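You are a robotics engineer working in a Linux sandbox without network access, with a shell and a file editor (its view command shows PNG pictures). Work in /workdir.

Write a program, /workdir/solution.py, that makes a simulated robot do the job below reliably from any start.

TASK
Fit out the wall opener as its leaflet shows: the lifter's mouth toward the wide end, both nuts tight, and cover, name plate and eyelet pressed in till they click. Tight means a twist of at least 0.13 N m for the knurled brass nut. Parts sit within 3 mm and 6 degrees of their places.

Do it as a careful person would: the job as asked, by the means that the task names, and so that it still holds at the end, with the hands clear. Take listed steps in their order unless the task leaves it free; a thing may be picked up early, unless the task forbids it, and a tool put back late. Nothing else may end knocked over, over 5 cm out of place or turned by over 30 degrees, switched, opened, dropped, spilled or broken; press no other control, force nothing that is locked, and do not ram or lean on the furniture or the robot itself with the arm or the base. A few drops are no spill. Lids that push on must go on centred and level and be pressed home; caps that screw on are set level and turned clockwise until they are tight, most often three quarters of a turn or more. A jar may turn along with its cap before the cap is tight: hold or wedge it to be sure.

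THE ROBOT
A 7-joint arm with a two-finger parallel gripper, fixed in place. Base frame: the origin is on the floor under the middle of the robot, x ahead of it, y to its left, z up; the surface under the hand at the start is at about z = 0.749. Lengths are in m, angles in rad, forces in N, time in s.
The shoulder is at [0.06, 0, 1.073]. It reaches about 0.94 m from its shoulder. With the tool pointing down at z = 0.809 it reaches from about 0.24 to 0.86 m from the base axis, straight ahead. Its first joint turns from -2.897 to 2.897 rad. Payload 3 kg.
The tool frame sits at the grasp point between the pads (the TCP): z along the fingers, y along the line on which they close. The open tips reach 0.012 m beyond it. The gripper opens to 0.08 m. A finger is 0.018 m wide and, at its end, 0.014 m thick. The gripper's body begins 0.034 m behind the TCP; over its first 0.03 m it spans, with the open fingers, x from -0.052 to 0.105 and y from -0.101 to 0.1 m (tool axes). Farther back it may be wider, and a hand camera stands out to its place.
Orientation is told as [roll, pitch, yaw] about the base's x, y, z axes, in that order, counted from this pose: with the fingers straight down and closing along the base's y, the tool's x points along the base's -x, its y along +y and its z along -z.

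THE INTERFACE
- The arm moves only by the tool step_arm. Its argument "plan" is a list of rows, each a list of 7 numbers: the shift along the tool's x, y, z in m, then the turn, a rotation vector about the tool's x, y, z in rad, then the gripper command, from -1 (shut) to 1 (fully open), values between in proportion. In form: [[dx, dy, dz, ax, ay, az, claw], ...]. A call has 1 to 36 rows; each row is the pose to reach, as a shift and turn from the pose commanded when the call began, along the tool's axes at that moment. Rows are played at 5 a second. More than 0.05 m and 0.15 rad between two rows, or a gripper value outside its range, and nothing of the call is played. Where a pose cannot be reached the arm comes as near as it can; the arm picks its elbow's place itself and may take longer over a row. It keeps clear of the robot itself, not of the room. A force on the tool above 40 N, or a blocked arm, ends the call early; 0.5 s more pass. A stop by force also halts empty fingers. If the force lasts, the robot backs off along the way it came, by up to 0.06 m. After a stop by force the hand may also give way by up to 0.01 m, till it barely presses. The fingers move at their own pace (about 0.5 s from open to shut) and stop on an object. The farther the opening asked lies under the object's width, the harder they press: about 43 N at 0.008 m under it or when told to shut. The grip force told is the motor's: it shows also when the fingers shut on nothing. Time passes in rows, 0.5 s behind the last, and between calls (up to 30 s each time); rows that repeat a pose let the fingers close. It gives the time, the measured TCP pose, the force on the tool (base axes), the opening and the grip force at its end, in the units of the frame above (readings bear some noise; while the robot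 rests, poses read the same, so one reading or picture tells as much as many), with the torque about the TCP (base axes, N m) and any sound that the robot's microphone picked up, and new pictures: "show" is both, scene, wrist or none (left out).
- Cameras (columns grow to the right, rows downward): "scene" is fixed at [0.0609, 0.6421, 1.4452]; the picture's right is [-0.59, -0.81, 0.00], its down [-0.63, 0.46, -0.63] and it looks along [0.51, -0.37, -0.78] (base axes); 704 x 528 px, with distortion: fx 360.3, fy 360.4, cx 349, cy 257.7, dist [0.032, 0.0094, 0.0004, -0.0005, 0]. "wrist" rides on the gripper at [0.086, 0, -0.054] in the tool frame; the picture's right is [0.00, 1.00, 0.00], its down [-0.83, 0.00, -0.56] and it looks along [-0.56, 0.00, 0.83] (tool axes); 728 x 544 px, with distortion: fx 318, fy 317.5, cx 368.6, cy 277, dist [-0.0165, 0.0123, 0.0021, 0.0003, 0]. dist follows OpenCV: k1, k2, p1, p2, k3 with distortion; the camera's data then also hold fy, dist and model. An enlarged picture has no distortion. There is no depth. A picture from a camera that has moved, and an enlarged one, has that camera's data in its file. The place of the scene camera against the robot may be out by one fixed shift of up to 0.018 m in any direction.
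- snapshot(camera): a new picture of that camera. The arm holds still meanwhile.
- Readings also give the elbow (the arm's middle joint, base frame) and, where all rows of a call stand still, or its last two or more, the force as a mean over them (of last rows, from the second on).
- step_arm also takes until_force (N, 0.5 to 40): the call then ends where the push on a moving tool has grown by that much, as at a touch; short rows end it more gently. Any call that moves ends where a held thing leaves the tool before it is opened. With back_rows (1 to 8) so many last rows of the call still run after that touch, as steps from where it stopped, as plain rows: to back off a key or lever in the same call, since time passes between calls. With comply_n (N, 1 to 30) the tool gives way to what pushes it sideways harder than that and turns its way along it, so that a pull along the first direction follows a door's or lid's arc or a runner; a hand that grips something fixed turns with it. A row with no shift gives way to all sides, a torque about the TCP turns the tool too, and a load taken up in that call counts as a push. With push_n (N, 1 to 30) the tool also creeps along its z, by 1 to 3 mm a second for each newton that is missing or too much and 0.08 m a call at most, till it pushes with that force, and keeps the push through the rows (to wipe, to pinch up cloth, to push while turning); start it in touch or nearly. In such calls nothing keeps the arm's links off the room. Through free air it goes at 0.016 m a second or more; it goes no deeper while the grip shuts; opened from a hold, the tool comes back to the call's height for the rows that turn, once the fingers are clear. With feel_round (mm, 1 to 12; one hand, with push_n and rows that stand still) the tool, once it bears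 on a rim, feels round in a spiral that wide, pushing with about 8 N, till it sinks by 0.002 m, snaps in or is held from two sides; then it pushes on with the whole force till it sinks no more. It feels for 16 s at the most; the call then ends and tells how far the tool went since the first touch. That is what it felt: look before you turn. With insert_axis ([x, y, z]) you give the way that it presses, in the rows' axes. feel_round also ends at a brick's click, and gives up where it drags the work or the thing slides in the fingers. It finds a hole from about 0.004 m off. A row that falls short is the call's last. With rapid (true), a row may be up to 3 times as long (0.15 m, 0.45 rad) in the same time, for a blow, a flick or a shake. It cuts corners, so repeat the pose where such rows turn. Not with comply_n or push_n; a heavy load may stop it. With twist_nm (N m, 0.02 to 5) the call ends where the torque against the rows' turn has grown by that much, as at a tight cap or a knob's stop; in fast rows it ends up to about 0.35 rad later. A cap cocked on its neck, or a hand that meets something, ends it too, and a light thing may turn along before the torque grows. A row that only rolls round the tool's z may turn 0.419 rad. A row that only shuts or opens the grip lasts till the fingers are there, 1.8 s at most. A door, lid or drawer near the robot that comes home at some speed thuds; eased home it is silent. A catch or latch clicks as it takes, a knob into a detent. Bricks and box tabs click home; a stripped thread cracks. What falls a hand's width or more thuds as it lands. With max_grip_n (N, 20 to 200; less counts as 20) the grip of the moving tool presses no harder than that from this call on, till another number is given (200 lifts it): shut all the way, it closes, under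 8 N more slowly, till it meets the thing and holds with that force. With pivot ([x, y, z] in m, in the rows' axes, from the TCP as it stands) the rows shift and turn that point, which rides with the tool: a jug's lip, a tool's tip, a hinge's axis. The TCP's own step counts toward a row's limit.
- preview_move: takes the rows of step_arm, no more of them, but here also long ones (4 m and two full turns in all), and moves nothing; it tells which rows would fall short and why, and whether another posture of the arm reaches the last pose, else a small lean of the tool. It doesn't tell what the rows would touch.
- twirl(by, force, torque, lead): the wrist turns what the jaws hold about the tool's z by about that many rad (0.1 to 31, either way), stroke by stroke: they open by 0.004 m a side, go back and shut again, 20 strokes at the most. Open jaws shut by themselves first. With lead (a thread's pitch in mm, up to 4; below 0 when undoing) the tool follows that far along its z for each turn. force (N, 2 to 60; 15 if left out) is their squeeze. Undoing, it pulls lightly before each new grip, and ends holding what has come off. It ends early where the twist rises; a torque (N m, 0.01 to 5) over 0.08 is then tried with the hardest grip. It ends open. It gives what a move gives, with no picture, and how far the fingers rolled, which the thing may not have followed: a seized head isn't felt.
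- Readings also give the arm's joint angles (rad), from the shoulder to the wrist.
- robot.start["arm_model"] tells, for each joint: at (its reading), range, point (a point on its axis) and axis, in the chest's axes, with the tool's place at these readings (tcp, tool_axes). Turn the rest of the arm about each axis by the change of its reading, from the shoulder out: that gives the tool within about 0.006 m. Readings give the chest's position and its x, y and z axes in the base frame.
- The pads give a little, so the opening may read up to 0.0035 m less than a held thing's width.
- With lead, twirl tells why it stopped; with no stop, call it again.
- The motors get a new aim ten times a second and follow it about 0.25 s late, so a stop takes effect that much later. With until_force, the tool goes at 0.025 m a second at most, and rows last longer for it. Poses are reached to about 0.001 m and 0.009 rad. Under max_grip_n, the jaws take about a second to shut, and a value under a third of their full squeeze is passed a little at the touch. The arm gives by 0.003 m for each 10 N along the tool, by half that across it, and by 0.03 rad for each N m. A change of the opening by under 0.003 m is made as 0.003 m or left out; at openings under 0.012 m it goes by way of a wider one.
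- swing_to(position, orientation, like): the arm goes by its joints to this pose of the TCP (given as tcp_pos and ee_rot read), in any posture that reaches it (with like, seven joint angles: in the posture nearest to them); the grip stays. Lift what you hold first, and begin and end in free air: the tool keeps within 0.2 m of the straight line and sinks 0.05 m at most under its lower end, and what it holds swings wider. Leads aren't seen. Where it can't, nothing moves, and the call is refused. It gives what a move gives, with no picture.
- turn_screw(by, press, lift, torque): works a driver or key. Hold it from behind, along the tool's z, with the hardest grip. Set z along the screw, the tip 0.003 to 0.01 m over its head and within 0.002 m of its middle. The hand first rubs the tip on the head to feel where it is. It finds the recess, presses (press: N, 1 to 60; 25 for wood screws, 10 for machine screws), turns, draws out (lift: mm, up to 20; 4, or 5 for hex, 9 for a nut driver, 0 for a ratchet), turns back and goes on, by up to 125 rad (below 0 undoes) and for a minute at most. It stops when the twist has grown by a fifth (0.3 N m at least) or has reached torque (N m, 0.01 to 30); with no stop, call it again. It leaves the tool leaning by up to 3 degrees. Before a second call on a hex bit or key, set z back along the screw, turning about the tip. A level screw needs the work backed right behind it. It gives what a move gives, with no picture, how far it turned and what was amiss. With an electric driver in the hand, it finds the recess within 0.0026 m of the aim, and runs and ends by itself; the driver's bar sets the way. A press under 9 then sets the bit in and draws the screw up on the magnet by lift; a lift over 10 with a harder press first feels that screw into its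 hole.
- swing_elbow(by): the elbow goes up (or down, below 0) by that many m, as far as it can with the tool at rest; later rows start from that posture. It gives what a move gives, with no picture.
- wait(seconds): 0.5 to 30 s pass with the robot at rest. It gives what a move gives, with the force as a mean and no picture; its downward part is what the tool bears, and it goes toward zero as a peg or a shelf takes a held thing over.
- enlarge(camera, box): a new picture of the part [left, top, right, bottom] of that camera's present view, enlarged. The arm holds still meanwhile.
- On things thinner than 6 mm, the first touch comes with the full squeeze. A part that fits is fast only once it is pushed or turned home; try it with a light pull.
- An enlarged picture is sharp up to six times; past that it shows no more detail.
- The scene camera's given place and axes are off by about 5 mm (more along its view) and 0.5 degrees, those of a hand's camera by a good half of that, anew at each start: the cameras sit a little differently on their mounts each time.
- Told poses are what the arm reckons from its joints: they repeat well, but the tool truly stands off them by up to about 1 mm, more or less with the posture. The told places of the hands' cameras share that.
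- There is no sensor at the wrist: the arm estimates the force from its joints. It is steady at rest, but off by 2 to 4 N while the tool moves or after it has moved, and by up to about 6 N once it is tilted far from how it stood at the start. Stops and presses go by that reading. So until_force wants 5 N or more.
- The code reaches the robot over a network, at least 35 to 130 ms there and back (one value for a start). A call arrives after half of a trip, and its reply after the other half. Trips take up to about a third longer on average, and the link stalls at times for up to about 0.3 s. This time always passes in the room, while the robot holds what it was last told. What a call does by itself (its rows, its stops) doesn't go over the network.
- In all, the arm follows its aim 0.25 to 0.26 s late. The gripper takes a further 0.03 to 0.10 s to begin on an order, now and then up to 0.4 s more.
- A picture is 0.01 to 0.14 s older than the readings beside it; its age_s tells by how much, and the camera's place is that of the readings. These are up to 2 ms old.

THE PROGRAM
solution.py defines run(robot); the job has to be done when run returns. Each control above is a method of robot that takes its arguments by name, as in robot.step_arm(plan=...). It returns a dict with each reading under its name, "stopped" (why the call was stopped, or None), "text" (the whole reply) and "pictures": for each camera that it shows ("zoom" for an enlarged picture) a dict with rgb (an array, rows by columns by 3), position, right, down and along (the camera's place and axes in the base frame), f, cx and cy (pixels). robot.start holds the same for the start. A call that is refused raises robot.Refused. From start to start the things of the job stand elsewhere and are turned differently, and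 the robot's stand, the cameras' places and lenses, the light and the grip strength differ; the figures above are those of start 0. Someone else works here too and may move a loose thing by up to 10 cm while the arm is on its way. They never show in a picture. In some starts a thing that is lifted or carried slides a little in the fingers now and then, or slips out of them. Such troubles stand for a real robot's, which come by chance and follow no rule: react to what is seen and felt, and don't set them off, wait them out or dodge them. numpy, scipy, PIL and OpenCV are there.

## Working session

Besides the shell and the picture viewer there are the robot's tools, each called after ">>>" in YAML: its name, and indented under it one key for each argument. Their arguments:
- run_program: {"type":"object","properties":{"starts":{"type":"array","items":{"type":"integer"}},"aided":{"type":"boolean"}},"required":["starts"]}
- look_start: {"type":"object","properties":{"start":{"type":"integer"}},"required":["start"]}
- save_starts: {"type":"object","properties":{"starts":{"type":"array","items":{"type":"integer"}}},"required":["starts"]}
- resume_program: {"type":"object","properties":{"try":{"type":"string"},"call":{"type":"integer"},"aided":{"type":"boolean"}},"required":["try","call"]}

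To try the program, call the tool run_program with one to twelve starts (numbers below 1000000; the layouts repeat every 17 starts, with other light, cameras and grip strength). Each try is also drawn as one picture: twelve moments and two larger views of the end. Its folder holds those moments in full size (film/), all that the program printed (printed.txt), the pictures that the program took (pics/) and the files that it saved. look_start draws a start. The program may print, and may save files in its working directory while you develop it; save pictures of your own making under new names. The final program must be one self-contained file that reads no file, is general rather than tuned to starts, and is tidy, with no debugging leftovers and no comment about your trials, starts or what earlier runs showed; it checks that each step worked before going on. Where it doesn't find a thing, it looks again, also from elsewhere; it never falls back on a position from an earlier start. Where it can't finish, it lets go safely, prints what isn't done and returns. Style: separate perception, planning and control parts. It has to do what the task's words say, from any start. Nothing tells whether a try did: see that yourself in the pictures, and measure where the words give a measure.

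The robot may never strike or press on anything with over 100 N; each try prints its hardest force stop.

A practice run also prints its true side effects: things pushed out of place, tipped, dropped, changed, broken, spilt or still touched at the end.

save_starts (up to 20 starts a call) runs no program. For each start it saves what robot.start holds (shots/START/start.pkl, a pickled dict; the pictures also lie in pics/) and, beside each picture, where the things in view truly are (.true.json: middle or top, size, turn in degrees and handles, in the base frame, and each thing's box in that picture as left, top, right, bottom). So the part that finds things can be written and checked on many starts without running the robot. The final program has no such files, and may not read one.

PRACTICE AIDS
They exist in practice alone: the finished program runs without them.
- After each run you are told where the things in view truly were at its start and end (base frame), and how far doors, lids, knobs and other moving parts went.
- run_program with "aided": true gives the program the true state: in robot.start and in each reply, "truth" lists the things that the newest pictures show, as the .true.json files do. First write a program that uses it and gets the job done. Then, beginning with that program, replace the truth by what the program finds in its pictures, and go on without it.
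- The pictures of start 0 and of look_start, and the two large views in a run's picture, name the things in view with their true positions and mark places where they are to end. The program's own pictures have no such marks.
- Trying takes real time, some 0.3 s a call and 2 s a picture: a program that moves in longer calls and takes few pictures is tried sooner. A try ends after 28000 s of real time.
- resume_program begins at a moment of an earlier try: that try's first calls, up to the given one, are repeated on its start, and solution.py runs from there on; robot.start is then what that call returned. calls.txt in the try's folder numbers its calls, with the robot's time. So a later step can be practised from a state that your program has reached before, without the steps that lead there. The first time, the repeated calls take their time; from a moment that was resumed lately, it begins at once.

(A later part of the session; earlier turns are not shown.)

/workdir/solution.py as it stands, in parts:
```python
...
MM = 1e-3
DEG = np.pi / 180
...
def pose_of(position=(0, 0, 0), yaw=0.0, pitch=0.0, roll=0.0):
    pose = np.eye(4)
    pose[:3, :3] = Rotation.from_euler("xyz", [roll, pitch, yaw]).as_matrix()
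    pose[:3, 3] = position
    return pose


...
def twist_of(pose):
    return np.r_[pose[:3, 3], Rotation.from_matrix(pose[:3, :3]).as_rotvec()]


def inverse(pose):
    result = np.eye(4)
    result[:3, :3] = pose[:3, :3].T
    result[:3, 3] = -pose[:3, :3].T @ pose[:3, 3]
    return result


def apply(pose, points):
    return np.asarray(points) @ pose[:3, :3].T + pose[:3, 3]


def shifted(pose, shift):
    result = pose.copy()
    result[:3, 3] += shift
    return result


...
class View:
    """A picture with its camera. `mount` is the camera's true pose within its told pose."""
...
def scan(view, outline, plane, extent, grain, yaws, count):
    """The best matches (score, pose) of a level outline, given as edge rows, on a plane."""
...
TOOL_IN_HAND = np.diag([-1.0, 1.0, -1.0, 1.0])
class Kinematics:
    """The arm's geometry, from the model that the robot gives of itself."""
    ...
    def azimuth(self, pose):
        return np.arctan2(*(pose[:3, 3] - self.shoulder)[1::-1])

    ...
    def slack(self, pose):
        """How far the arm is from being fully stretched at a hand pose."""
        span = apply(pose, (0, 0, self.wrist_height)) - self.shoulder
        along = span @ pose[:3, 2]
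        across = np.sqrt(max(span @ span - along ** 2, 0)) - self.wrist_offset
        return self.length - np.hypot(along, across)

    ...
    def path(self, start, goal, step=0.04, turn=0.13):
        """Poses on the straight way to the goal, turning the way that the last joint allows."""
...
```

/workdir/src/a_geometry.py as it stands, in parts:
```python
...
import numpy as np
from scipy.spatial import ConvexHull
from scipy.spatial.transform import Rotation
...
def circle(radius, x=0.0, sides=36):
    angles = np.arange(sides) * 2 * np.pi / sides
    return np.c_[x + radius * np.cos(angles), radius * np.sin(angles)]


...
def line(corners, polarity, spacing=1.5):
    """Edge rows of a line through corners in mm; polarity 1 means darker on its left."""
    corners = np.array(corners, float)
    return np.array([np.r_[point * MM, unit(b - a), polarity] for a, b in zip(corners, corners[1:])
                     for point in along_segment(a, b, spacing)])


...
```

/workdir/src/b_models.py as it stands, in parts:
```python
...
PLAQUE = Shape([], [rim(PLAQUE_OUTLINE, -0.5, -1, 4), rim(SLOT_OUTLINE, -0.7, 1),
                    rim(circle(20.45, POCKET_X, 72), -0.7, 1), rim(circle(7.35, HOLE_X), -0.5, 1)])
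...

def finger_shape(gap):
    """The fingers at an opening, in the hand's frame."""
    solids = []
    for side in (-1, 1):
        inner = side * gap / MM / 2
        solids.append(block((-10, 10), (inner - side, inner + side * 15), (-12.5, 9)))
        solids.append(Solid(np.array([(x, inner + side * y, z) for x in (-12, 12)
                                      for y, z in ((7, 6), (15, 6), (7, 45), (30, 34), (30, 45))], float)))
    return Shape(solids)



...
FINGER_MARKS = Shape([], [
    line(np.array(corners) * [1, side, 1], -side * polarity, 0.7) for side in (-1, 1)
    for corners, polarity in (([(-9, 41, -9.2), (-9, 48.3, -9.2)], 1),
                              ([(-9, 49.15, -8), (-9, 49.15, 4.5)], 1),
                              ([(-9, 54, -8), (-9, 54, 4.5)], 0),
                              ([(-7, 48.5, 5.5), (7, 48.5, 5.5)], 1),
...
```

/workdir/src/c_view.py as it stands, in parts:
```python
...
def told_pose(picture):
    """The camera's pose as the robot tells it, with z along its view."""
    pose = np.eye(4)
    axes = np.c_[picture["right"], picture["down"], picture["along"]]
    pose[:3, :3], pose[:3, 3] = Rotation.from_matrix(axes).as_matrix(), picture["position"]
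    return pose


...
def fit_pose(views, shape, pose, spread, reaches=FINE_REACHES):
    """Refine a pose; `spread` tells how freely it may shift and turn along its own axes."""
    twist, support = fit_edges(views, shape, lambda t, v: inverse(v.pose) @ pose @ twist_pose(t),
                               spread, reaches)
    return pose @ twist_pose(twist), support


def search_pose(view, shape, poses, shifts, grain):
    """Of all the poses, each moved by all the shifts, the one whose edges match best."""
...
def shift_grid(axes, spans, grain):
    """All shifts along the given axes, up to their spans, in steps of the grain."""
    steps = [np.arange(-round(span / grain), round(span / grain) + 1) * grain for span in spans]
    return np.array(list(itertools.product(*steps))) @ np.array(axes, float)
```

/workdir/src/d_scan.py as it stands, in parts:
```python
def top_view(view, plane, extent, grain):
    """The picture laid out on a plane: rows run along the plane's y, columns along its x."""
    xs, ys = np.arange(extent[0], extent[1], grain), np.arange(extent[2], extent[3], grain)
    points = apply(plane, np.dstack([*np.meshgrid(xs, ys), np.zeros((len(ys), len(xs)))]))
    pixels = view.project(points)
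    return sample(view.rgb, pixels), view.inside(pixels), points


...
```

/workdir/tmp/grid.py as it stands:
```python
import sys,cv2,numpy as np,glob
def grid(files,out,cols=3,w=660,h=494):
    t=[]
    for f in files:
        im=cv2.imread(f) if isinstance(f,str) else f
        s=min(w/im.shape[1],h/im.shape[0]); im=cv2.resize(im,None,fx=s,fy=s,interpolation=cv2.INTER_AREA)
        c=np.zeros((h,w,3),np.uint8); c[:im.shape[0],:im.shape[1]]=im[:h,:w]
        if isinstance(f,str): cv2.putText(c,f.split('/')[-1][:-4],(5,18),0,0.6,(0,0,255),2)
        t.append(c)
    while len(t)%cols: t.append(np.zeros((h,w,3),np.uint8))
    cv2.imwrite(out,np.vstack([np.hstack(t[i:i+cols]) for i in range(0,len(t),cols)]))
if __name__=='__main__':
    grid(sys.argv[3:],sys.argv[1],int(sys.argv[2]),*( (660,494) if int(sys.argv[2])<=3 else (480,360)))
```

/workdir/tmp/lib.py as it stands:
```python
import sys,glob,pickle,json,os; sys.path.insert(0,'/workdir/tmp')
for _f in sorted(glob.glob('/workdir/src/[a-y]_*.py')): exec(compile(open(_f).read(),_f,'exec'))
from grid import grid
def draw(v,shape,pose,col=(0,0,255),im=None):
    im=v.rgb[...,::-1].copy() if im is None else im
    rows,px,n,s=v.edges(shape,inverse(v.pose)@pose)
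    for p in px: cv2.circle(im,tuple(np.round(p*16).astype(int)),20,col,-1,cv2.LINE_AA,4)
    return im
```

View /workdir/tmp/a.png

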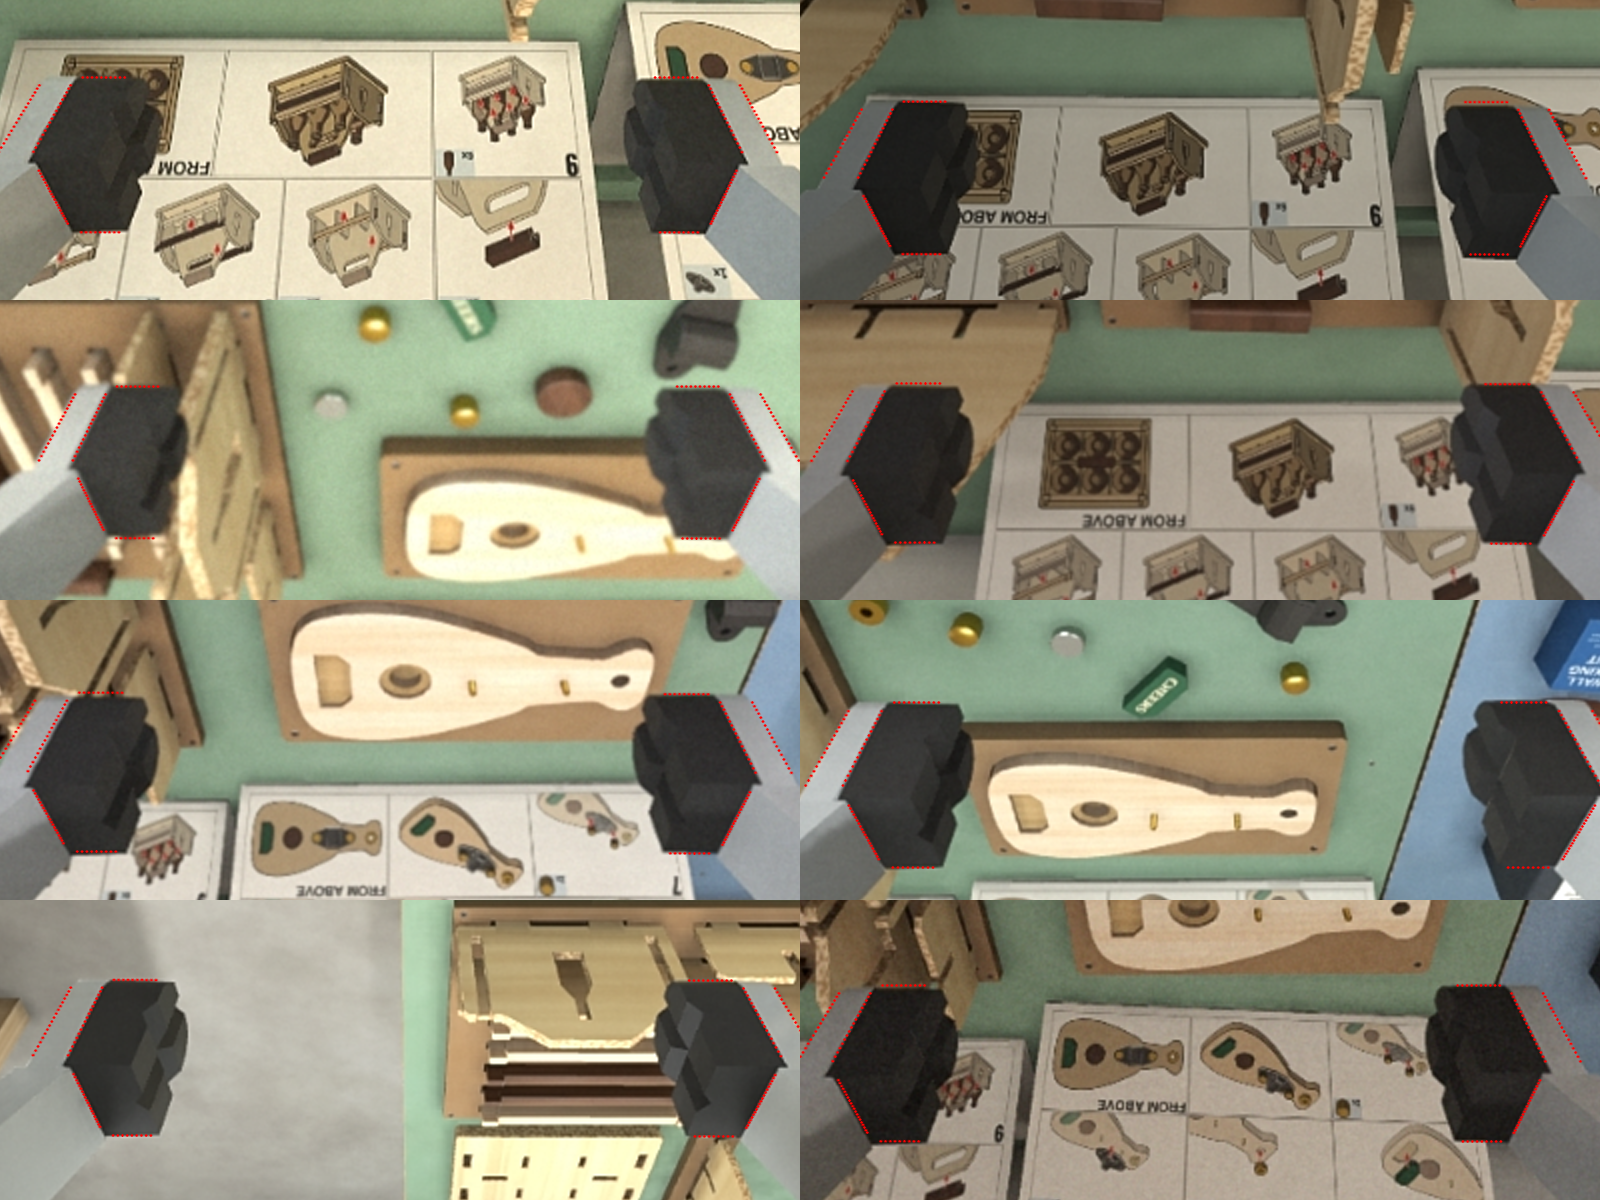

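```bash
cd /workdir; cat > src/p_arm.py <<'E'


# ======================================================================================
# Control
# ======================================================================================

class Setback(Exception):
    """A step did not work as planned, and may be tried again."""


class Arm:
    """Moves the hand through poses in the base frame and keeps its latest reading."""

    MOST_ROWS = 36

    def __init__(self, robot):
        self.robot = robot
        self.kinematics = Kinematics(robot.start)
        self.sounds = []
        self.note(robot.start)
        self.aim, self.opening = self.pose, self.gap

    def note(self, reading):
        roll, pitch, yaw = reading["ee_rot"]
        self.pose = pose_of(reading["tcp_pos"], yaw, pitch, roll)
        self.gap = reading["finger_gap"]
        self.squeeze = reading["grip_force"]
        self.force = np.array(reading.get("mean force", reading["contact_force"]))
        self.sounds.append(str(reading.get("heard", "")))
        self.stopped = reading.get("stopped") or next(
            (key for key in reading if "out of reach" in key), None)

    def play(self, poses, **options):
        """Go through the poses; tells whether the last one was reached without a stop."""
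        claw = float(np.clip(2 * self.opening / FULL_OPENING - 1, -1, 1))
        for first in range(0, len(poses), self.MOST_ROWS):
            batch = poses[first:first + self.MOST_ROWS]
            origin = inverse(self.aim @ TOOL_IN_HAND)
            plan = [[*twist_of(origin @ pose @ TOOL_IN_HAND).tolist(), claw] for pose in batch]
            self.note(self.robot.step_arm(plan=plan, **options))
            self.aim = self.pose if self.stopped else batch[-1]
            if self.stopped:
                return False
        return True

    def move(self, goal, step=0.03, **options):
        return self.play(self.kinematics.path(self.aim, goal, step) + [goal], **options)

    def swing(self, goal):
        """Go by the joints to a pose in free air, ending with the elbow up."""
        posture = self.kinematics.posture(goal)
        if posture is None:
            return False
        try:
            self.note(self.robot.swing_to(
                position=goal[:3, 3].tolist(), like=posture.tolist(),
                orientation=Rotation.from_matrix(goal[:3, :3]).as_euler("xyz").tolist()))
        except self.robot.Refused:
            return False
        self.aim = self.pose if self.stopped else goal
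        return not self.stopped
E
python3 - <<'E'
s=open('/workdir/src/b_models.py').read()
s=s.replace('''def finger_shape(gap):''','''FULL_OPENING = 80 * MM


def finger_shape(gap):''')
open('/workdir/src/b_models.py','w').write(s)
E
cat > tmp/spy.py <<'E'


import pickle, builtins, time as _time
_LOG=open('log.txt','w')
def log(*a): builtins.print(*a,file=_LOG,flush=True)
def print(*a): log('PRINT',*a); builtins.print(*a)
_KNOWN={'stopped','text','clock','tcp_pos','ee_rot','contact_force','mean force','ft_torque','finger_gap','grip_force','joint angles','elbow','chest position','chest axes','pictures','truth',"joints allow a turn about the tool's z of"}
class Spy:
    def __init__(s,robot):
        s._r=robot; s.start=robot.start; s.Refused=robot.Refused; s.n=0; s.last={k:v for k,v in robot.start.items() if k!='pictures'}; s.data=[]; s.truth=robot.start.get('truth')
    def __getattr__(s,name):
        f=getattr(s._r,name)
        def call(**k):
            try: o=f(**k)
            except s._r.Refused as e: log('   REFUSED',name,e); raise
            s.n+=1
            if o.get('truth'): s.truth=o['truth']
            if name in('snapshot','enlarge'):
                p=dict(list(o['pictures'].values())[0]); p['rgb']=cv2.imencode('.png',p['rgb'])[1]
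                s.data.append(dict(n=s.n,cam=k['camera'],pic=p,o=s.last,truth=o.get('truth'))); log('   #%d'%s.n,name,k.get('camera'),k.get('box',''),'pic',len(s.data)-1)
            elif 'tcp_pos' in o:
                s.last={k:v for k,v in o.items() if k!='pictures'}
                log('   #%d'%s.n,name[:5],len(k.get('plan',[])),{a:b for a,b in k.items() if a not in('plan','position','orientation','like')} or '',o['clock'],o['tcp_pos'],np.round(np.array(o['ee_rot'])/DEG,1),'F',np.round(o.get('mean force',o['contact_force']),1),'Tz',o['ft_torque'][2],o['finger_gap'],o['grip_force'],np.round(o['joint angles'],1) if name!='step_arm' or len(k['plan'])>7 else '',(o['stopped'] or '')[:70],{a:str(b)[:60] for a,b in o.items() if a not in _KNOWN and not a.startswith('stopped')} or '')
            return o
        return call
_run=run
def run(robot):
    global SPY
    SPY=Spy(robot); t=_time.process_time()
    try: _run(SPY)
    finally: pickle.dump(dict(data=SPY.data,start=robot.start),open('data.pkl','wb')); log('cpu',_time.process_time()-t)
E
cat > tmp/run1.py <<'E'

def run(robot):
    a=Arm(robot); K=a.kinematics
    sc=robot.start['pictures']['scene']
    P=scan(View(sc,told_pose(sc)),PLAQUE.rims,pose_of((0,0,0.768)),(0,1.0,0,0.95),3*MM,np.arange(0,360,4)*DEG,1)[0][1]
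    mount=inverse(a.pose)@told_pose(robot.start['pictures']['wrist'])
    def look(T,d):
        for pitch in (34,24,12,0):
            for w in (0,180,90,-90,45,135):
                H=pose_of(yaw=K.azimuth(pose_of(T))+w*DEG,pitch=pitch*DEG); H[:3,3]=T-apply(H@mount,(0,0,d))
                if K.slack(H)>0.03 and a.swing(H): log('look',pitch,w); return True
    for x in (0.2,0,-0.2):
        look(apply(P,(x,-0.11,-0.029)),0.38); robot.snapshot(camera='wrist')
        H=a.aim; az=K.azimuth(H)
        for t in (135,-135):
            a.move(shifted(H,0.035*np.array([np.cos(az+t*DEG),np.sin(az+t*DEG),0]))); robot.snapshot(camera='wrist')
        if x==0: robot.enlarge(camera='wrist',box=[150,250,590,540])
E
cat src/[a-p]_*.py tmp/run1.py tmp/spy.py > solution.py
```

```text
(no output)
```

>>> run_program:
  starts: [17,18,20,21,25,29,32]
  aided: true

```text
start 17: the program ran to its end; ended at 18 s after 19 calls; force stops 0; side effects: none; picture: runs/014_start17/film.png
truly, at the start (base frame, m): pot magnet middle [0.297, 0.403, 0.745], turned 110.0 degrees; hooded iron lifter middle [0.342, 0.674, 0.752], turned -149.0 degrees; walnut magnet cover middle [0.305, 0.309, 0.748], turned -168.0 degrees; green name plate middle [0.412, 0.479, 0.747], turned -25.0 degrees; brass hanging eyelet middle [0.355, 0.505, 0.748], turned 86.0 degrees; knurled brass nut middle [0.372, 0.36, 0.748], turned -114.0 degrees; knurled brass nut middle [0.356, 0.449, 0.748], turned 123.0 degrees; caddy end panel middle [0.385, 0.205, 0.808], turned 0.0 degrees; caddy end panel middle [0.543, 0.16, 0.808], turned 0.0 degrees; caddy cross divider middle [0.363, 0.16, 0.779], turned 0.0 degrees; pine slat middle [0.45, 0.115, 0.758], turned -90.0 degrees; pine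 slat middle [0.45, 0.078, 0.758], turned -90.0 degrees; pine slat middle [0.45, 0.04, 0.758], turned -90.0 degrees; walnut slat middle [0.45, 0.003, 0.758], turned -90.0 degrees; caddy cross divider middle [0.565, 0.205, 0.779], turned 0.0 degrees; walnut slat middle [0.45, -0.035, 0.758], turned -90.0 degrees
truly, at the end (base frame, m): pot magnet middle [0.297, 0.403, 0.745], turned 110.0 degrees; hooded iron lifter middle [0.342, 0.674, 0.752], turned -149.0 degrees; walnut magnet cover middle [0.305, 0.309, 0.748], turned -168.0 degrees; green name plate middle [0.412, 0.479, 0.747], turned -25.0 degrees; brass hanging eyelet middle [0.355, 0.505, 0.748], turned 86.0 degrees; knurled brass nut middle [0.372, 0.36, 0.748], turned -114.0 degrees; knurled brass nut middle [0.356, 0.449, 0.748], turned 123.0 degrees; opener plaque middle [0.53, 0.46, 0.766], turned -90.0 degrees; blue fixings pack middle [0.335, 0.78, 0.755], turned -95.0 degrees; cherry pocket opener middle [0.435, 0.825, 0.749], turned -87.0 degrees; shipping label middle [0.555, 0.84, 0.815], turned -90.0 degrees; label feeder middle [0.581, 0.84, 0.777], turned -90.0 degrees; round balm tin middle [0.335, 0.865, 0.754], turned -90.0 degrees; leaflet middle [0.792, 0.459, 0.873], turned -88.0 degrees; caddy end panel middle [0.385, 0.205, 0.808], turned 0.0 degrees

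start 18: the program ran to its end; ended at 18 s after 19 calls; force stops 0; side effects: none; picture: runs/014_start18/film.png
truly, at the start (base frame, m): pot magnet middle [0.563, 0.623, 0.745], turned -34.0 degrees; hooded iron lifter middle [0.363, 0.464, 0.752], turned 94.0 degrees; walnut magnet cover middle [0.303, 0.205, 0.748], turned -74.0 degrees; green name plate middle [0.313, 0.357, 0.747], turned -136.0 degrees; brass hanging eyelet middle [0.375, 0.341, 0.748], turned -110.0 degrees; knurled brass nut middle [0.288, 0.267, 0.748], turned 139.0 degrees; knurled brass nut middle [0.383, 0.215, 0.748], turned 27.0 degrees; caddy end panel middle [0.385, 0.155, 0.808], turned 0.0 degrees; caddy end panel middle [0.543, 0.11, 0.808], turned 0.0 degrees; caddy cross divider middle [0.565, 0.155, 0.779], turned 0.0 degrees; caddy cross divider middle [0.363, 0.11, 0.779], turned 0.0 degrees; pine slat middle [0.45, 0.066, 0.758], turned -90.0 degrees; pine slat middle [0.45, 0.028, 0.758], turned -90.0 degrees; pine slat middle [0.45, -0.009, 0.758], turned -90.0 degrees; opener plaque middle [0.53, 0.41, 0.766], turned -90.0 degrees; walnut slat middle [0.45, -0.047, 0.758], turned -90.0 degrees
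truly, at the end (base frame, m): pot magnet middle [0.563, 0.623, 0.745], turned -34.0 degrees; hooded iron lifter middle [0.363, 0.464, 0.752], turned 94.0 degrees; green name plate middle [0.313, 0.357, 0.747], turned -136.0 degrees; brass hanging eyelet middle [0.375, 0.341, 0.748], turned -110.0 degrees; opener plaque middle [0.53, 0.41, 0.766], turned -90.0 degrees; blue fixings pack middle [0.335, 0.73, 0.755], turned -95.0 degrees; shipping label middle [0.555, 0.79, 0.815], turned -90.0 degrees; cherry pocket opener middle [0.435, 0.775, 0.749], turned -87.0 degrees; label feeder middle [0.581, 0.79, 0.777], turned -90.0 degrees; round balm tin middle [0.335, 0.815, 0.754], turned -90.0 degrees; leaflet middle [0.801, 0.411, 0.873], turned -91.0 degrees; caddy end panel middle [0.385, 0.155, 0.808], turned 0.0 degrees

start 20: the program ran to its end; ended at 20 s after 19 calls; force stops 0; side effects: none; picture: runs/014_start20/film.png
truly, at the start (base frame, m): pot magnet middle [0.507, 0.27, 0.745], turned -89.0 degrees; hooded iron lifter middle [0.459, 0.665, 0.752], turned -120.0 degrees; walnut magnet cover middle [0.49, 0.457, 0.748], turned 90.0 degrees; green name plate middle [0.456, 0.351, 0.747], turned -168.0 degrees; brass hanging eyelet middle [0.476, 0.578, 0.748], turned 47.0 degrees; knurled brass nut middle [0.426, 0.573, 0.748], turned -95.0 degrees; knurled brass nut middle [0.395, 0.322, 0.748], turned -36.0 degrees; caddy cross divider middle [0.463, 0.16, 0.779], turned 0.0 degrees; caddy end panel middle [0.485, 0.205, 0.808], turned 0.0 degrees; walnut slat middle [0.55, 0.003, 0.758], turned -90.0 degrees; pine slat middle [0.55, 0.04, 0.758], turned -90.0 degrees; walnut slat middle [0.55, -0.035, 0.758],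 turned -90.0 degrees; pine slat middle [0.55, 0.078, 0.758], turned -90.0 degrees; pine slat middle [0.55, -0.072, 0.758], turned -90.0 degrees; pine slat middle [0.55, 0.115, 0.758], turned -90.0 degrees; caddy end panel middle [0.643, 0.16, 0.808], turned 0.0 degrees
truly, at the end (base frame, m): pot magnet middle [0.507, 0.27, 0.745], turned -89.0 degrees; hooded iron lifter middle [0.459, 0.665, 0.752], turned -120.0 degrees; walnut magnet cover middle [0.49, 0.457, 0.748], turned 90.0 degrees; green name plate middle [0.456, 0.351, 0.747], turned -168.0 degrees; brass hanging eyelet middle [0.476, 0.578, 0.748], turned 47.0 degrees; knurled brass nut middle [0.426, 0.573, 0.748], turned -95.0 degrees; knurled brass nut middle [0.395, 0.322, 0.748], turned -36.0 degrees; opener plaque middle [0.63, 0.46, 0.766], turned -90.0 degrees; blue fixings pack middle [0.435, 0.78, 0.755], turned -95.0 degrees; cherry pocket opener middle [0.535, 0.825, 0.749], turned -87.0 degrees; shipping label middle [0.655, 0.84, 0.815], turned -90.0 degrees; round balm tin middle [0.435, 0.865, 0.754], turned -90.0 degrees; label feeder middle [0.681, 0.84, 0.777], turned -90.0 degrees; caddy end panel middle [0.485, 0.205, 0.808], turned 0.0 degrees

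start 21: the program ran to its end; ended at 21 s after 19 calls; force stops 0; side effects: none; picture: runs/014_start21/film.png
truly, at the start (base frame, m): pot magnet middle [0.553, 0.342, 0.745], turned 153.0 degrees; hooded iron lifter middle [0.366, 0.555, 0.752], turned -90.0 degrees; walnut magnet cover middle [0.546, 0.42, 0.748], turned -163.0 degrees; green name plate middle [0.44, 0.4, 0.747], turned -135.0 degrees; brass hanging eyelet middle [0.441, 0.67, 0.748], turned -147.0 degrees; knurled brass nut middle [0.46, 0.483, 0.748], turned 150.0 degrees; knurled brass nut middle [0.629, 0.349, 0.748], turned 80.0 degrees; blue fixings pack middle [0.251, 0.647, 0.755], turned -50.0 degrees; round balm tin middle [0.191, 0.707, 0.754], turned -45.0 degrees
truly, at the end (base frame, m): pot magnet middle [0.553, 0.342, 0.745], turned 153.0 degrees; hooded iron lifter middle [0.366, 0.555, 0.752], turned -90.0 degrees; walnut magnet cover middle [0.546, 0.42, 0.748], turned -163.0 degrees; green name plate middle [0.44, 0.4, 0.747], turned -135.0 degrees; brass hanging eyelet middle [0.441, 0.67, 0.748], turned -147.0 degrees; knurled brass nut middle [0.46, 0.483, 0.748], turned 150.0 degrees; knurled brass nut middle [0.629, 0.349, 0.748], turned 80.0 degrees; blue fixings pack middle [0.251, 0.647, 0.755], turned -50.0 degrees; cherry pocket opener middle [0.29, 0.75, 0.749], turned -42.0 degrees; opener plaque middle [0.615, 0.559, 0.766], turned -45.0 degrees; shipping label middle [0.364, 0.845, 0.815], turned -45.0 degrees; round balm tin middle [0.191, 0.707, 0.754], turned -45.0 degrees; label feeder middle [0.383, 0.863, 0.777], turned -45.0 degrees

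start 25: the program ran to its end; ended at 21 s after 19 calls; force stops 0; side effects: none; picture: runs/014_start25/film.png
truly, at the start (base frame, m): pot magnet middle [0.459, 0.448, 0.745], turned -115.0 degrees; hooded iron lifter middle [0.465, 0.544, 0.752], turned -92.0 degrees; walnut magnet cover middle [0.408, 0.389, 0.748], turned -162.0 degrees; green name plate middle [0.496, 0.381, 0.747], turned -145.0 degrees; brass hanging eyelet middle [0.433, 0.681, 0.748], turned 23.0 degrees; knurled brass nut middle [0.387, 0.461, 0.748], turned 47.0 degrees
truly, at the end (base frame, m): pot magnet middle [0.459, 0.448, 0.745], turned -115.0 degrees; hooded iron lifter middle [0.465, 0.544, 0.752], turned -92.0 degrees; walnut magnet cover middle [0.408, 0.389, 0.748], turned -162.0 degrees; green name plate middle [0.496, 0.381, 0.747], turned -145.0 degrees; brass hanging eyelet middle [0.433, 0.681, 0.748], turned 23.0 degrees; knurled brass nut middle [0.478, 0.725, 0.748], turned -24.0 degrees; knurled brass nut middle [0.387, 0.461, 0.748], turned 47.0 degrees; opener plaque middle [0.63, 0.56, 0.766], turned -90.0 degrees; blue fixings pack middle [0.435, 0.88, 0.755], turned -95.0 degrees; cherry pocket opener middle [0.535, 0.925, 0.749], turned -87.0 degrees; shipping label middle [0.655, 0.94, 0.815], turned -90.0 degrees; round balm tin middle [0.435, 0.965, 0.754], turned -90.0 degrees; label feeder middle [0.681, 0.94, 0.777], turned -90.0 degrees; leaflet middle [0.881, 0.562, 0.873], turned -92.0 degrees; caddy end panel middle [0.485, 0.305, 0.808], turned 0.0 degrees

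start 29: the program ran to its end; ended at 23 s after 19 calls; force stops 0; side effects: none; picture: runs/014_start29/film.png
truly, at the start (base frame, m): pot magnet middle [0.531, 0.406, 0.745], turned 61.0 degrees; hooded iron lifter middle [0.326, 0.463, 0.752], turned 89.0 degrees; walnut magnet cover middle [0.55, 0.48, 0.748], turned -23.0 degrees; green name plate middle [0.248, 0.454, 0.747], turned 69.0 degrees; brass hanging eyelet middle [0.24, 0.565, 0.748], turned 107.0 degrees; knurled brass nut middle [0.478, 0.506, 0.748], turned 69.0 degrees; knurled brass nut middle [0.472, 0.46, 0.748], turned -39.0 degrees; round balm tin middle [0.035, 0.435, 0.754], turned 0.0 degrees; blue fixings pack middle [0.12, 0.435, 0.755], turned -5.0 degrees; cherry pocket opener middle [0.075, 0.535, 0.749], turned 3.0 degrees; shipping label middle [0.06, 0.655, 0.815], turned 0.0 degrees; brown carton right bottom flap middle [-0.11, 0.46, 0.744], turned to -0.0 degrees (shut 90.0, open 0.0); brown carton back bottom flap middle [-0.145, 0.456, 0.751], turned to 0.0 degrees (shut 90.0, open 0.0); label feeder middle [0.06, 0.681, 0.777], turned 0.0 degrees; brown carton back wall middle [-0.145, 0.54, 0.751], turned to 178.0 degrees (shut 90.0, open 0.0)
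truly, at the end (base frame, m): pot magnet middle [0.531, 0.406, 0.745], turned 61.0 degrees; hooded iron lifter middle [0.326, 0.463, 0.752], turned 89.0 degrees; walnut magnet cover middle [0.55, 0.48, 0.748], turned -23.0 degrees; green name plate middle [0.248, 0.454, 0.747], turned 69.0 degrees; brass hanging eyelet middle [0.24, 0.565, 0.748], turned 107.0 degrees; knurled brass nut middle [0.478, 0.506, 0.748], turned 69.0 degrees; knurled brass nut middle [0.472, 0.46, 0.748], turned -39.0 degrees; shipping label middle [0.06, 0.655, 0.815], turned 0.0 degrees; blue fixings pack middle [0.12, 0.435, 0.755], turned -5.0 degrees; cherry pocket opener middle [0.075, 0.535, 0.749], turned 3.0 degrees; opener plaque middle [0.44, 0.63, 0.766], turned 0.0 degrees; label feeder middle [0.06, 0.681, 0.777], turned 0.0 degrees; round balm tin middle [0.035, 0.435, 0.754], turned 0.0 degrees; leaflet middle [0.44, 0.899, 0.873], turned 0.0 degrees
truly, parts that move: brown carton right bottom flap turns from 90 (shut) to 0 (open) degrees: -0 at the start, -0 to -0 on the way, -0 at the end; brown carton back bottom flap turns from 90 (shut) to 0 (open) degrees: 0 at the start, 0 to 0 on the way, 0 at the end; brown carton back wall turns from 90 (shut) to 0 (open) degrees: 178 at the start, 178 to 178 on the way, 178 at the end; brown carton right wall turns from 90 (shut) to 0 (open) degrees: 2 at the start, 2 to 2 on the way, 2 at the end; brown carton right top flap turns from 90 (shut) to 0 (open) degrees: -0 at the start, -0 to -0 on the way, -0 at the end

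start 32: the program ran to its end; ended at 19 s after 19 calls; force stops 0; side effects: none; picture: runs/014_start32/film.png
truly, at the start (base frame, m): pot magnet middle [0.196, 0.675, 0.745], turned 7.0 degrees; hooded iron lifter middle [0.209, 0.452, 0.752], turned 137.0 degrees; walnut magnet cover middle [0.546, 0.496, 0.748], turned -96.0 degrees; green name plate middle [0.397, 0.465, 0.747], turned -12.0 degrees; brass hanging eyelet middle [0.295, 0.533, 0.748], turned 48.0 degrees; knurled brass nut middle [0.448, 0.493, 0.748], turned -21.0 degrees; knurled brass nut middle [0.343, 0.459, 0.748], turned -55.0 degrees; blue fixings pack middle [0.07, 0.485, 0.755], turned -5.0 degrees; round balm tin middle [-0.015, 0.485, 0.754], turned 0.0 degrees; cherry pocket opener middle [0.025, 0.585, 0.749], turned 3.0 degrees; shipping label middle [0.01, 0.705, 0.815], turned 0.0 degrees; opener plaque middle [0.39, 0.68, 0.766], turned 0.0 degrees
truly, at the end (base frame, m): pot magnet middle [0.196, 0.675, 0.745], turned 7.0 degrees; hooded iron lifter middle [0.209, 0.452, 0.752], turned 137.0 degrees; walnut magnet cover middle [0.546, 0.496, 0.748], turned -96.0 degrees; green name plate middle [0.397, 0.465, 0.747], turned -12.0 degrees; brass hanging eyelet middle [0.295, 0.533, 0.748], turned 48.0 degrees; knurled brass nut middle [0.448, 0.493, 0.748], turned -21.0 degrees; knurled brass nut middle [0.343, 0.459, 0.748], turned -55.0 degrees; blue fixings pack middle [0.07, 0.485, 0.755], turned -5.0 degrees; cherry pocket opener middle [0.025, 0.585, 0.749], turned 3.0 degrees; shipping label middle [0.01, 0.705, 0.815], turned 0.0 degrees; round balm tin middle [-0.015, 0.485, 0.754], turned 0.0 degrees; opener plaque middle [0.39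, 0.68, 0.766], turned 0.0 degrees; label feeder middle [0.01, 0.731, 0.777], turned 0.0 degrees
truly, parts that move: brown carton right bottom flap turns from 90 (shut) to 0 (open) degrees: -0 at the start, -0 to -0 on the way, -0 at the end; brown carton right wall turns from 90 (shut) to 0 (open) degrees: 2 at the start, 2 to 2 on the way, 2 at the end; brown carton back bottom flap turns from 90 (shut) to 0 (open) degrees: 0 at the start, 0 to 0 on the way, 0 at the end
```

```bash
cd /workdir; grep -h look runs/014_*/log.txt | tr '\n' ';'; grep -h REFUSED runs/014_*/log.txt | cut -c1-200|sort|uniq -c; cat >> tmp/lib.py <<'E'
np.set_printoptions(suppress=True,linewidth=170)
def hand(d): r,p,y=d['o']['ee_rot']; return pose_of(d['o']['tcp_pos'],y,p,r)
def load(r):
    r=r if r.startswith('runs') else glob.glob(f'/workdir/runs/{r}')[0]
    Z=pickle.load(open(r+'/data.pkl','rb'))
    for d in Z['data']: d['pic']['rgb']=cv2.imdecode(d['pic']['rgb'],1)
    return Z['data'],Z['start']
NAMES={'pot magnet':'magnet','walnut magnet cover':'cover','green name plate':'name plate','brass hanging eyelet':'eyelet','hooded iron lifter':'lifter','knurled brass nut':'nut'}
E
python3 - <<'E'
import sys; sys.path.insert(0,'tmp')
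from lib import *
out=[]
for k in (17,25,29):
    D,s=load(f'014_start{k}'); out+=[D[i]['pic']['rgb'][...,::-1] for i in(0,3,7)]
grid(out,'tmp/a.png',3,600,448)
E
```

```text
look 34 0;look 34 180;look 34 180;look 34 0;look 34 0;look 34 180;look 34 0;look 34 180;look 34 180;look 34 180;look 34 180;look 34 180;look 34 180;look 34 180;look 34 180;look 34 180;look 34 180;look 34 0;look 34 180;look 34 180;look 34 180;
```

View /workdir/tmp/a.png

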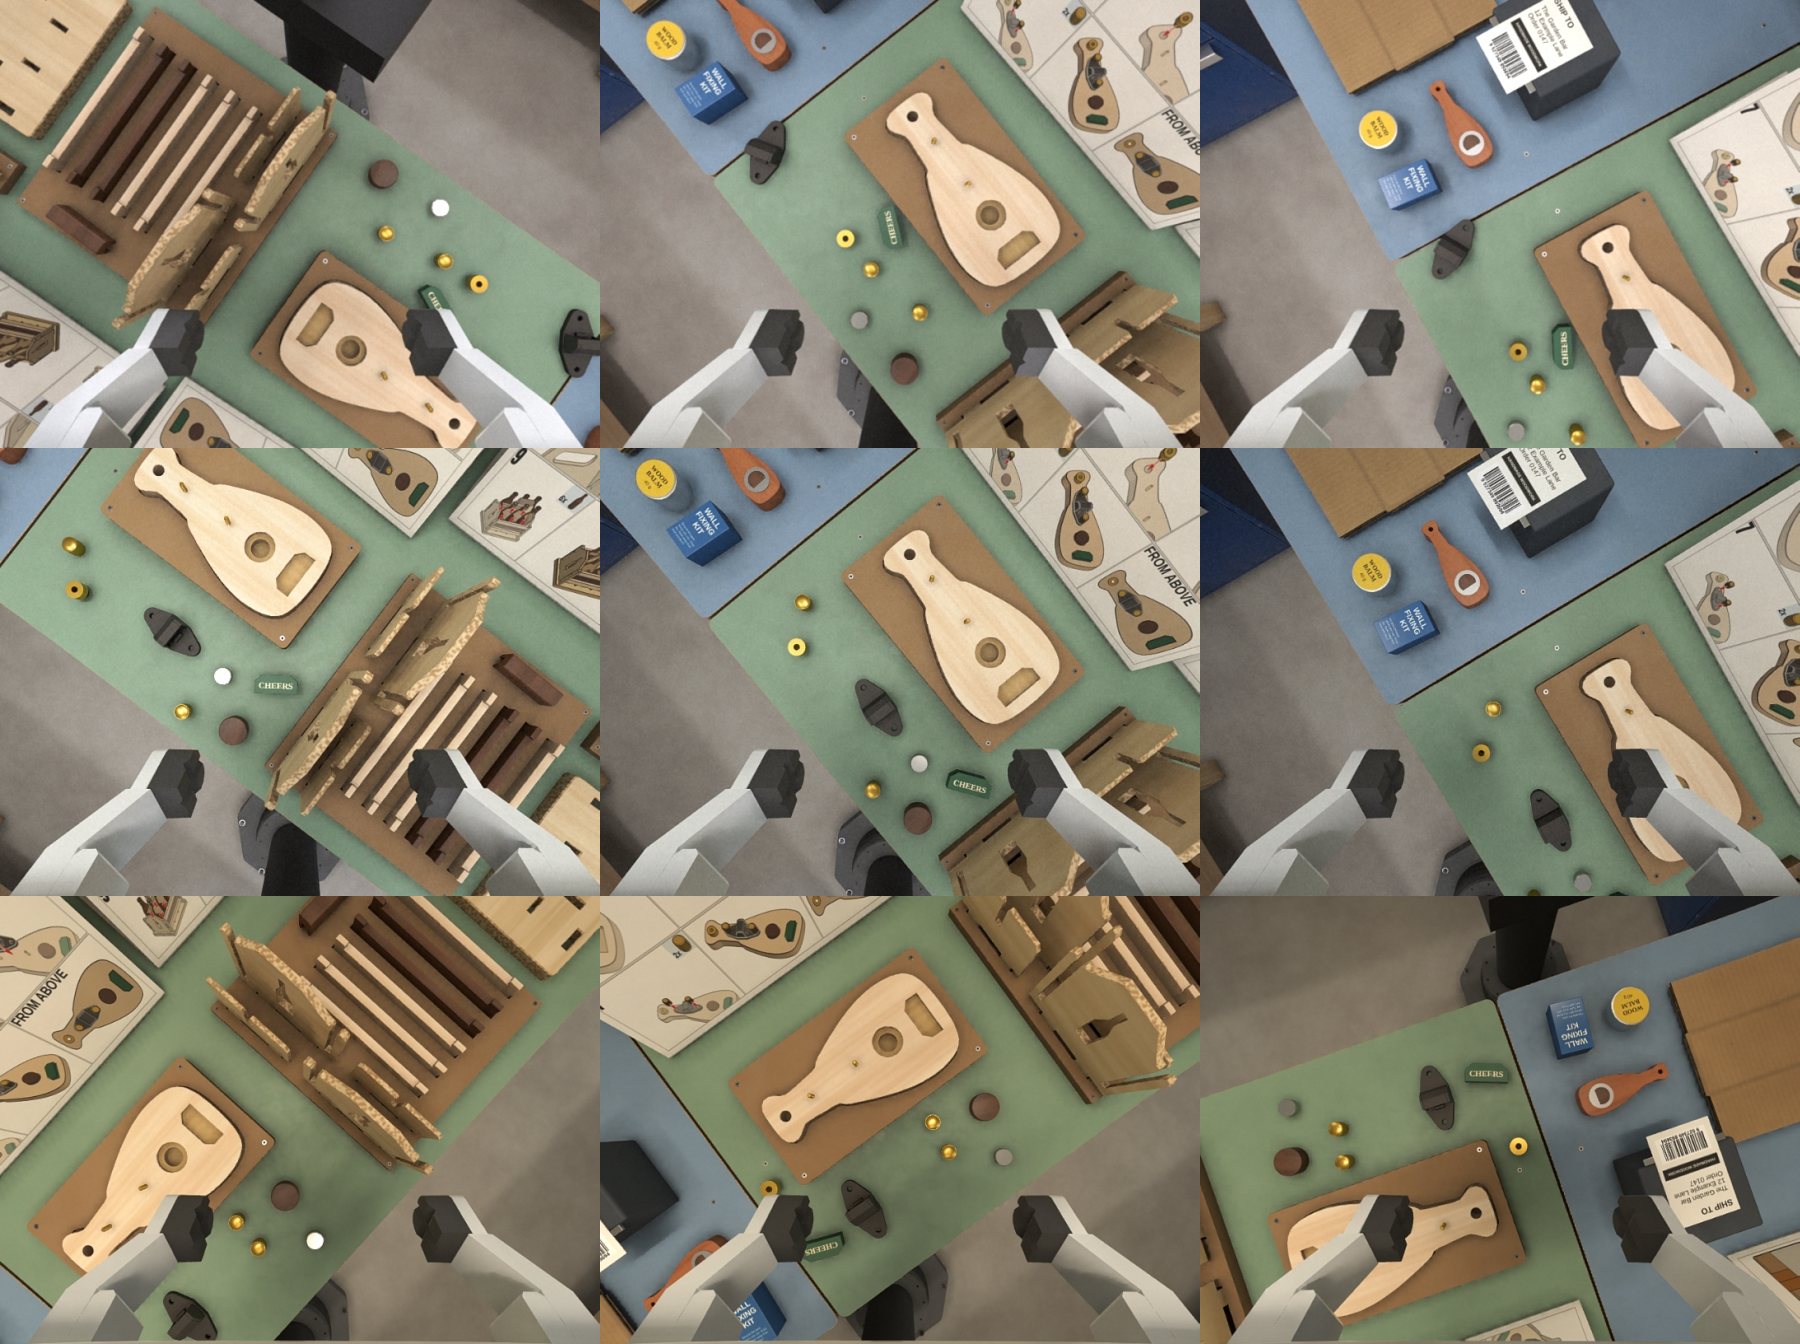

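```bash
cd /workdir; cat > src/e_stereo.py <<'E'


def standing_points(views, table, grain=1.2 * MM, span=0.4):
    """Points of things that stand on the table, from overhead pictures taken side by side."""
    eye = views[0].pose[:3, 3]
    plane, height = pose_of((*eye[:2], table)), eye[2] - table
    layers = []
    for view in views:
        image, seen, points = top_view(view, plane, (-span, span, -span, span), grain)
        blocked = view.blocked(points[::8, ::8].reshape(-1, 3)).reshape(seen[::8, ::8].shape)
        blocked = cv2.dilate(blocked.astype(np.uint8), np.ones((3, 3)))
        seen &= cv2.resize(blocked, seen.shape[::-1], interpolation=cv2.INTER_NEAREST) == 0
        levels = np.log(image.astype(np.float32) + 20)
        detail = cv2.GaussianBlur(levels, (0, 0), 0.8) - cv2.GaussianBlur(levels, (0, 0), 4)
        layers.append(np.dstack([detail, seen.astype(np.float32)]))
    baselines = [(view.pose[:2, 3] - eye[:2]) / grain for view in views[1:]]
    step = 1 / np.linalg.norm(baselines[0])
    parallaxes = np.arange(-0.8, 1.5, step)
    costs = []
    for parallax in parallaxes:
        cost = 0
        for layer, baseline in zip(layers[1:], baselines):
            other = cv2.warpAffine(layer, np.c_[np.eye(2), baseline * parallax], seen.shape[::-1])
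            cost = cost + np.where(other[..., 3] > 0.99,
                                   cv2.transform(cv2.absdiff(other, layers[0]), np.array([[1., 1, 1, 0]])), 1)
        costs.append(cv2.blur(cost, (7, 7)))
    costs = np.array(costs)
    best = np.clip(costs.argmin(0), 1, len(costs) - 2)
    before, least, after = (np.take_along_axis(costs, best[None] + k, 0)[0] for k in (-1, 0, 1))
    rival = np.where(np.abs(np.arange(len(costs))[:, None, None] - best) > 3, costs, np.inf).min(0)
    contrast = np.abs(layers[0][..., :3]).sum(2)
    sure = (least < 0.6 * rival) & (least < 1.2 * cv2.blur(contrast, (7, 7))) & (contrast > 0.1)
    sure &= (layers[0][..., 3] > 0) & (least <= np.minimum(before, after))
    fraction = 0.5 * (before - after) / np.maximum(np.maximum(before, after) - least, 1e-6)
    parallax = (parallaxes[best] + step * fraction)[sure]
    found = points[sure] + (eye - points[sure]) * (parallax / (1 + parallax))[:, None]
    found = found[found[:, 2] > table + 12 * MM]
    neighbours = cKDTree(found).query_ball_point(found, 8 * MM, return_length=True)
    return found[neighbours >= 20]
E
sed -i 's/from scipy.spatial import ConvexHull/from scipy.spatial import ConvexHull, cKDTree/' src/a_geometry.py
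cat >> tmp/lib.py <<'E'
def mount_of(D,s):
    d=[d for d in D if d['pic']['f']>400][0]
    m=inverse(hand(dict(o=s)))@told_pose(s['pictures']['wrist']); v=View(d['pic'],m)
    F,sc=search_pose(v,FINGER_MARKS,[np.eye(4)],shift_grid(np.eye(3),[7*MM]*3,0.7*MM),0.7*MM)
    F,su=fit_pose([v],FINGER_MARKS,F,[2*MM]*3+[0]*3)
    return inverse(F)@m,su
def wview(d,m): H=hand(d); return View(d['pic'],H@m,[(finger_shape(d['o']['finger_gap']),H)])
def truth_plaque(D):
    t=[t for d in D for t in d['truth'] or [] if t['name']=='opener plaque'][0]; return pose_of((*t['centre'][:2],0.7688),t['yaw']*DEG)
E
cat > tmp/t7.py <<'E'
from lib import *
import time
out=[]
for k in (17,18,21,25,29,32):
    D,s=load(f'014_start{k}'); m,su=mount_of(D,s); P=truth_plaque(D); V=[wview(d,m) for d in D if d['pic']['f']<400]
    t=time.time(); pts=np.vstack([standing_points(V[i:i+3],0.74) for i in(0,3,6)]); print(k,su,len(pts),time.time()-t)
    q=apply(inverse(P),pts); im=np.zeros((500,660,3),np.uint8); g=1.5e-3
    cm=cv2.applyColorMap(np.arange(256,dtype=np.uint8)[None],cv2.COLORMAP_JET)[0]
    for p in q[np.argsort(q[:,2])]: cv2.circle(im,(int((p[0]+0.5)/g),int((0.35-p[1])/g)),1,cm[int(np.clip((p[2]+0.029)/0.16*255,0,255))].tolist(),-1)
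    for a,b in(((.255,-.233),(.255,-.057)),((.3,-.075),(.3,.1))): cv2.line(im,*[(int((p[0]+0.5)/g),int((0.35-p[1])/g)) for p in(a,b)],(255,255,255),1)
    out.append(im)
grid(out,'tmp/a.png',3,660,500)
E
python3 tmp/t7.py
```

```text
17 0.9933333333333333 110873 9.645392417907715
18 0.9866666666666667 107800 8.301592588424683
21 0.9666666666666667 155200 9.948781728744507
25 0.7666666666666667 108604 7.53259801864624
29 0.9933333333333333 111589 6.240561246871948
32 0.9932432432432432 130788 5.76849365234375
```

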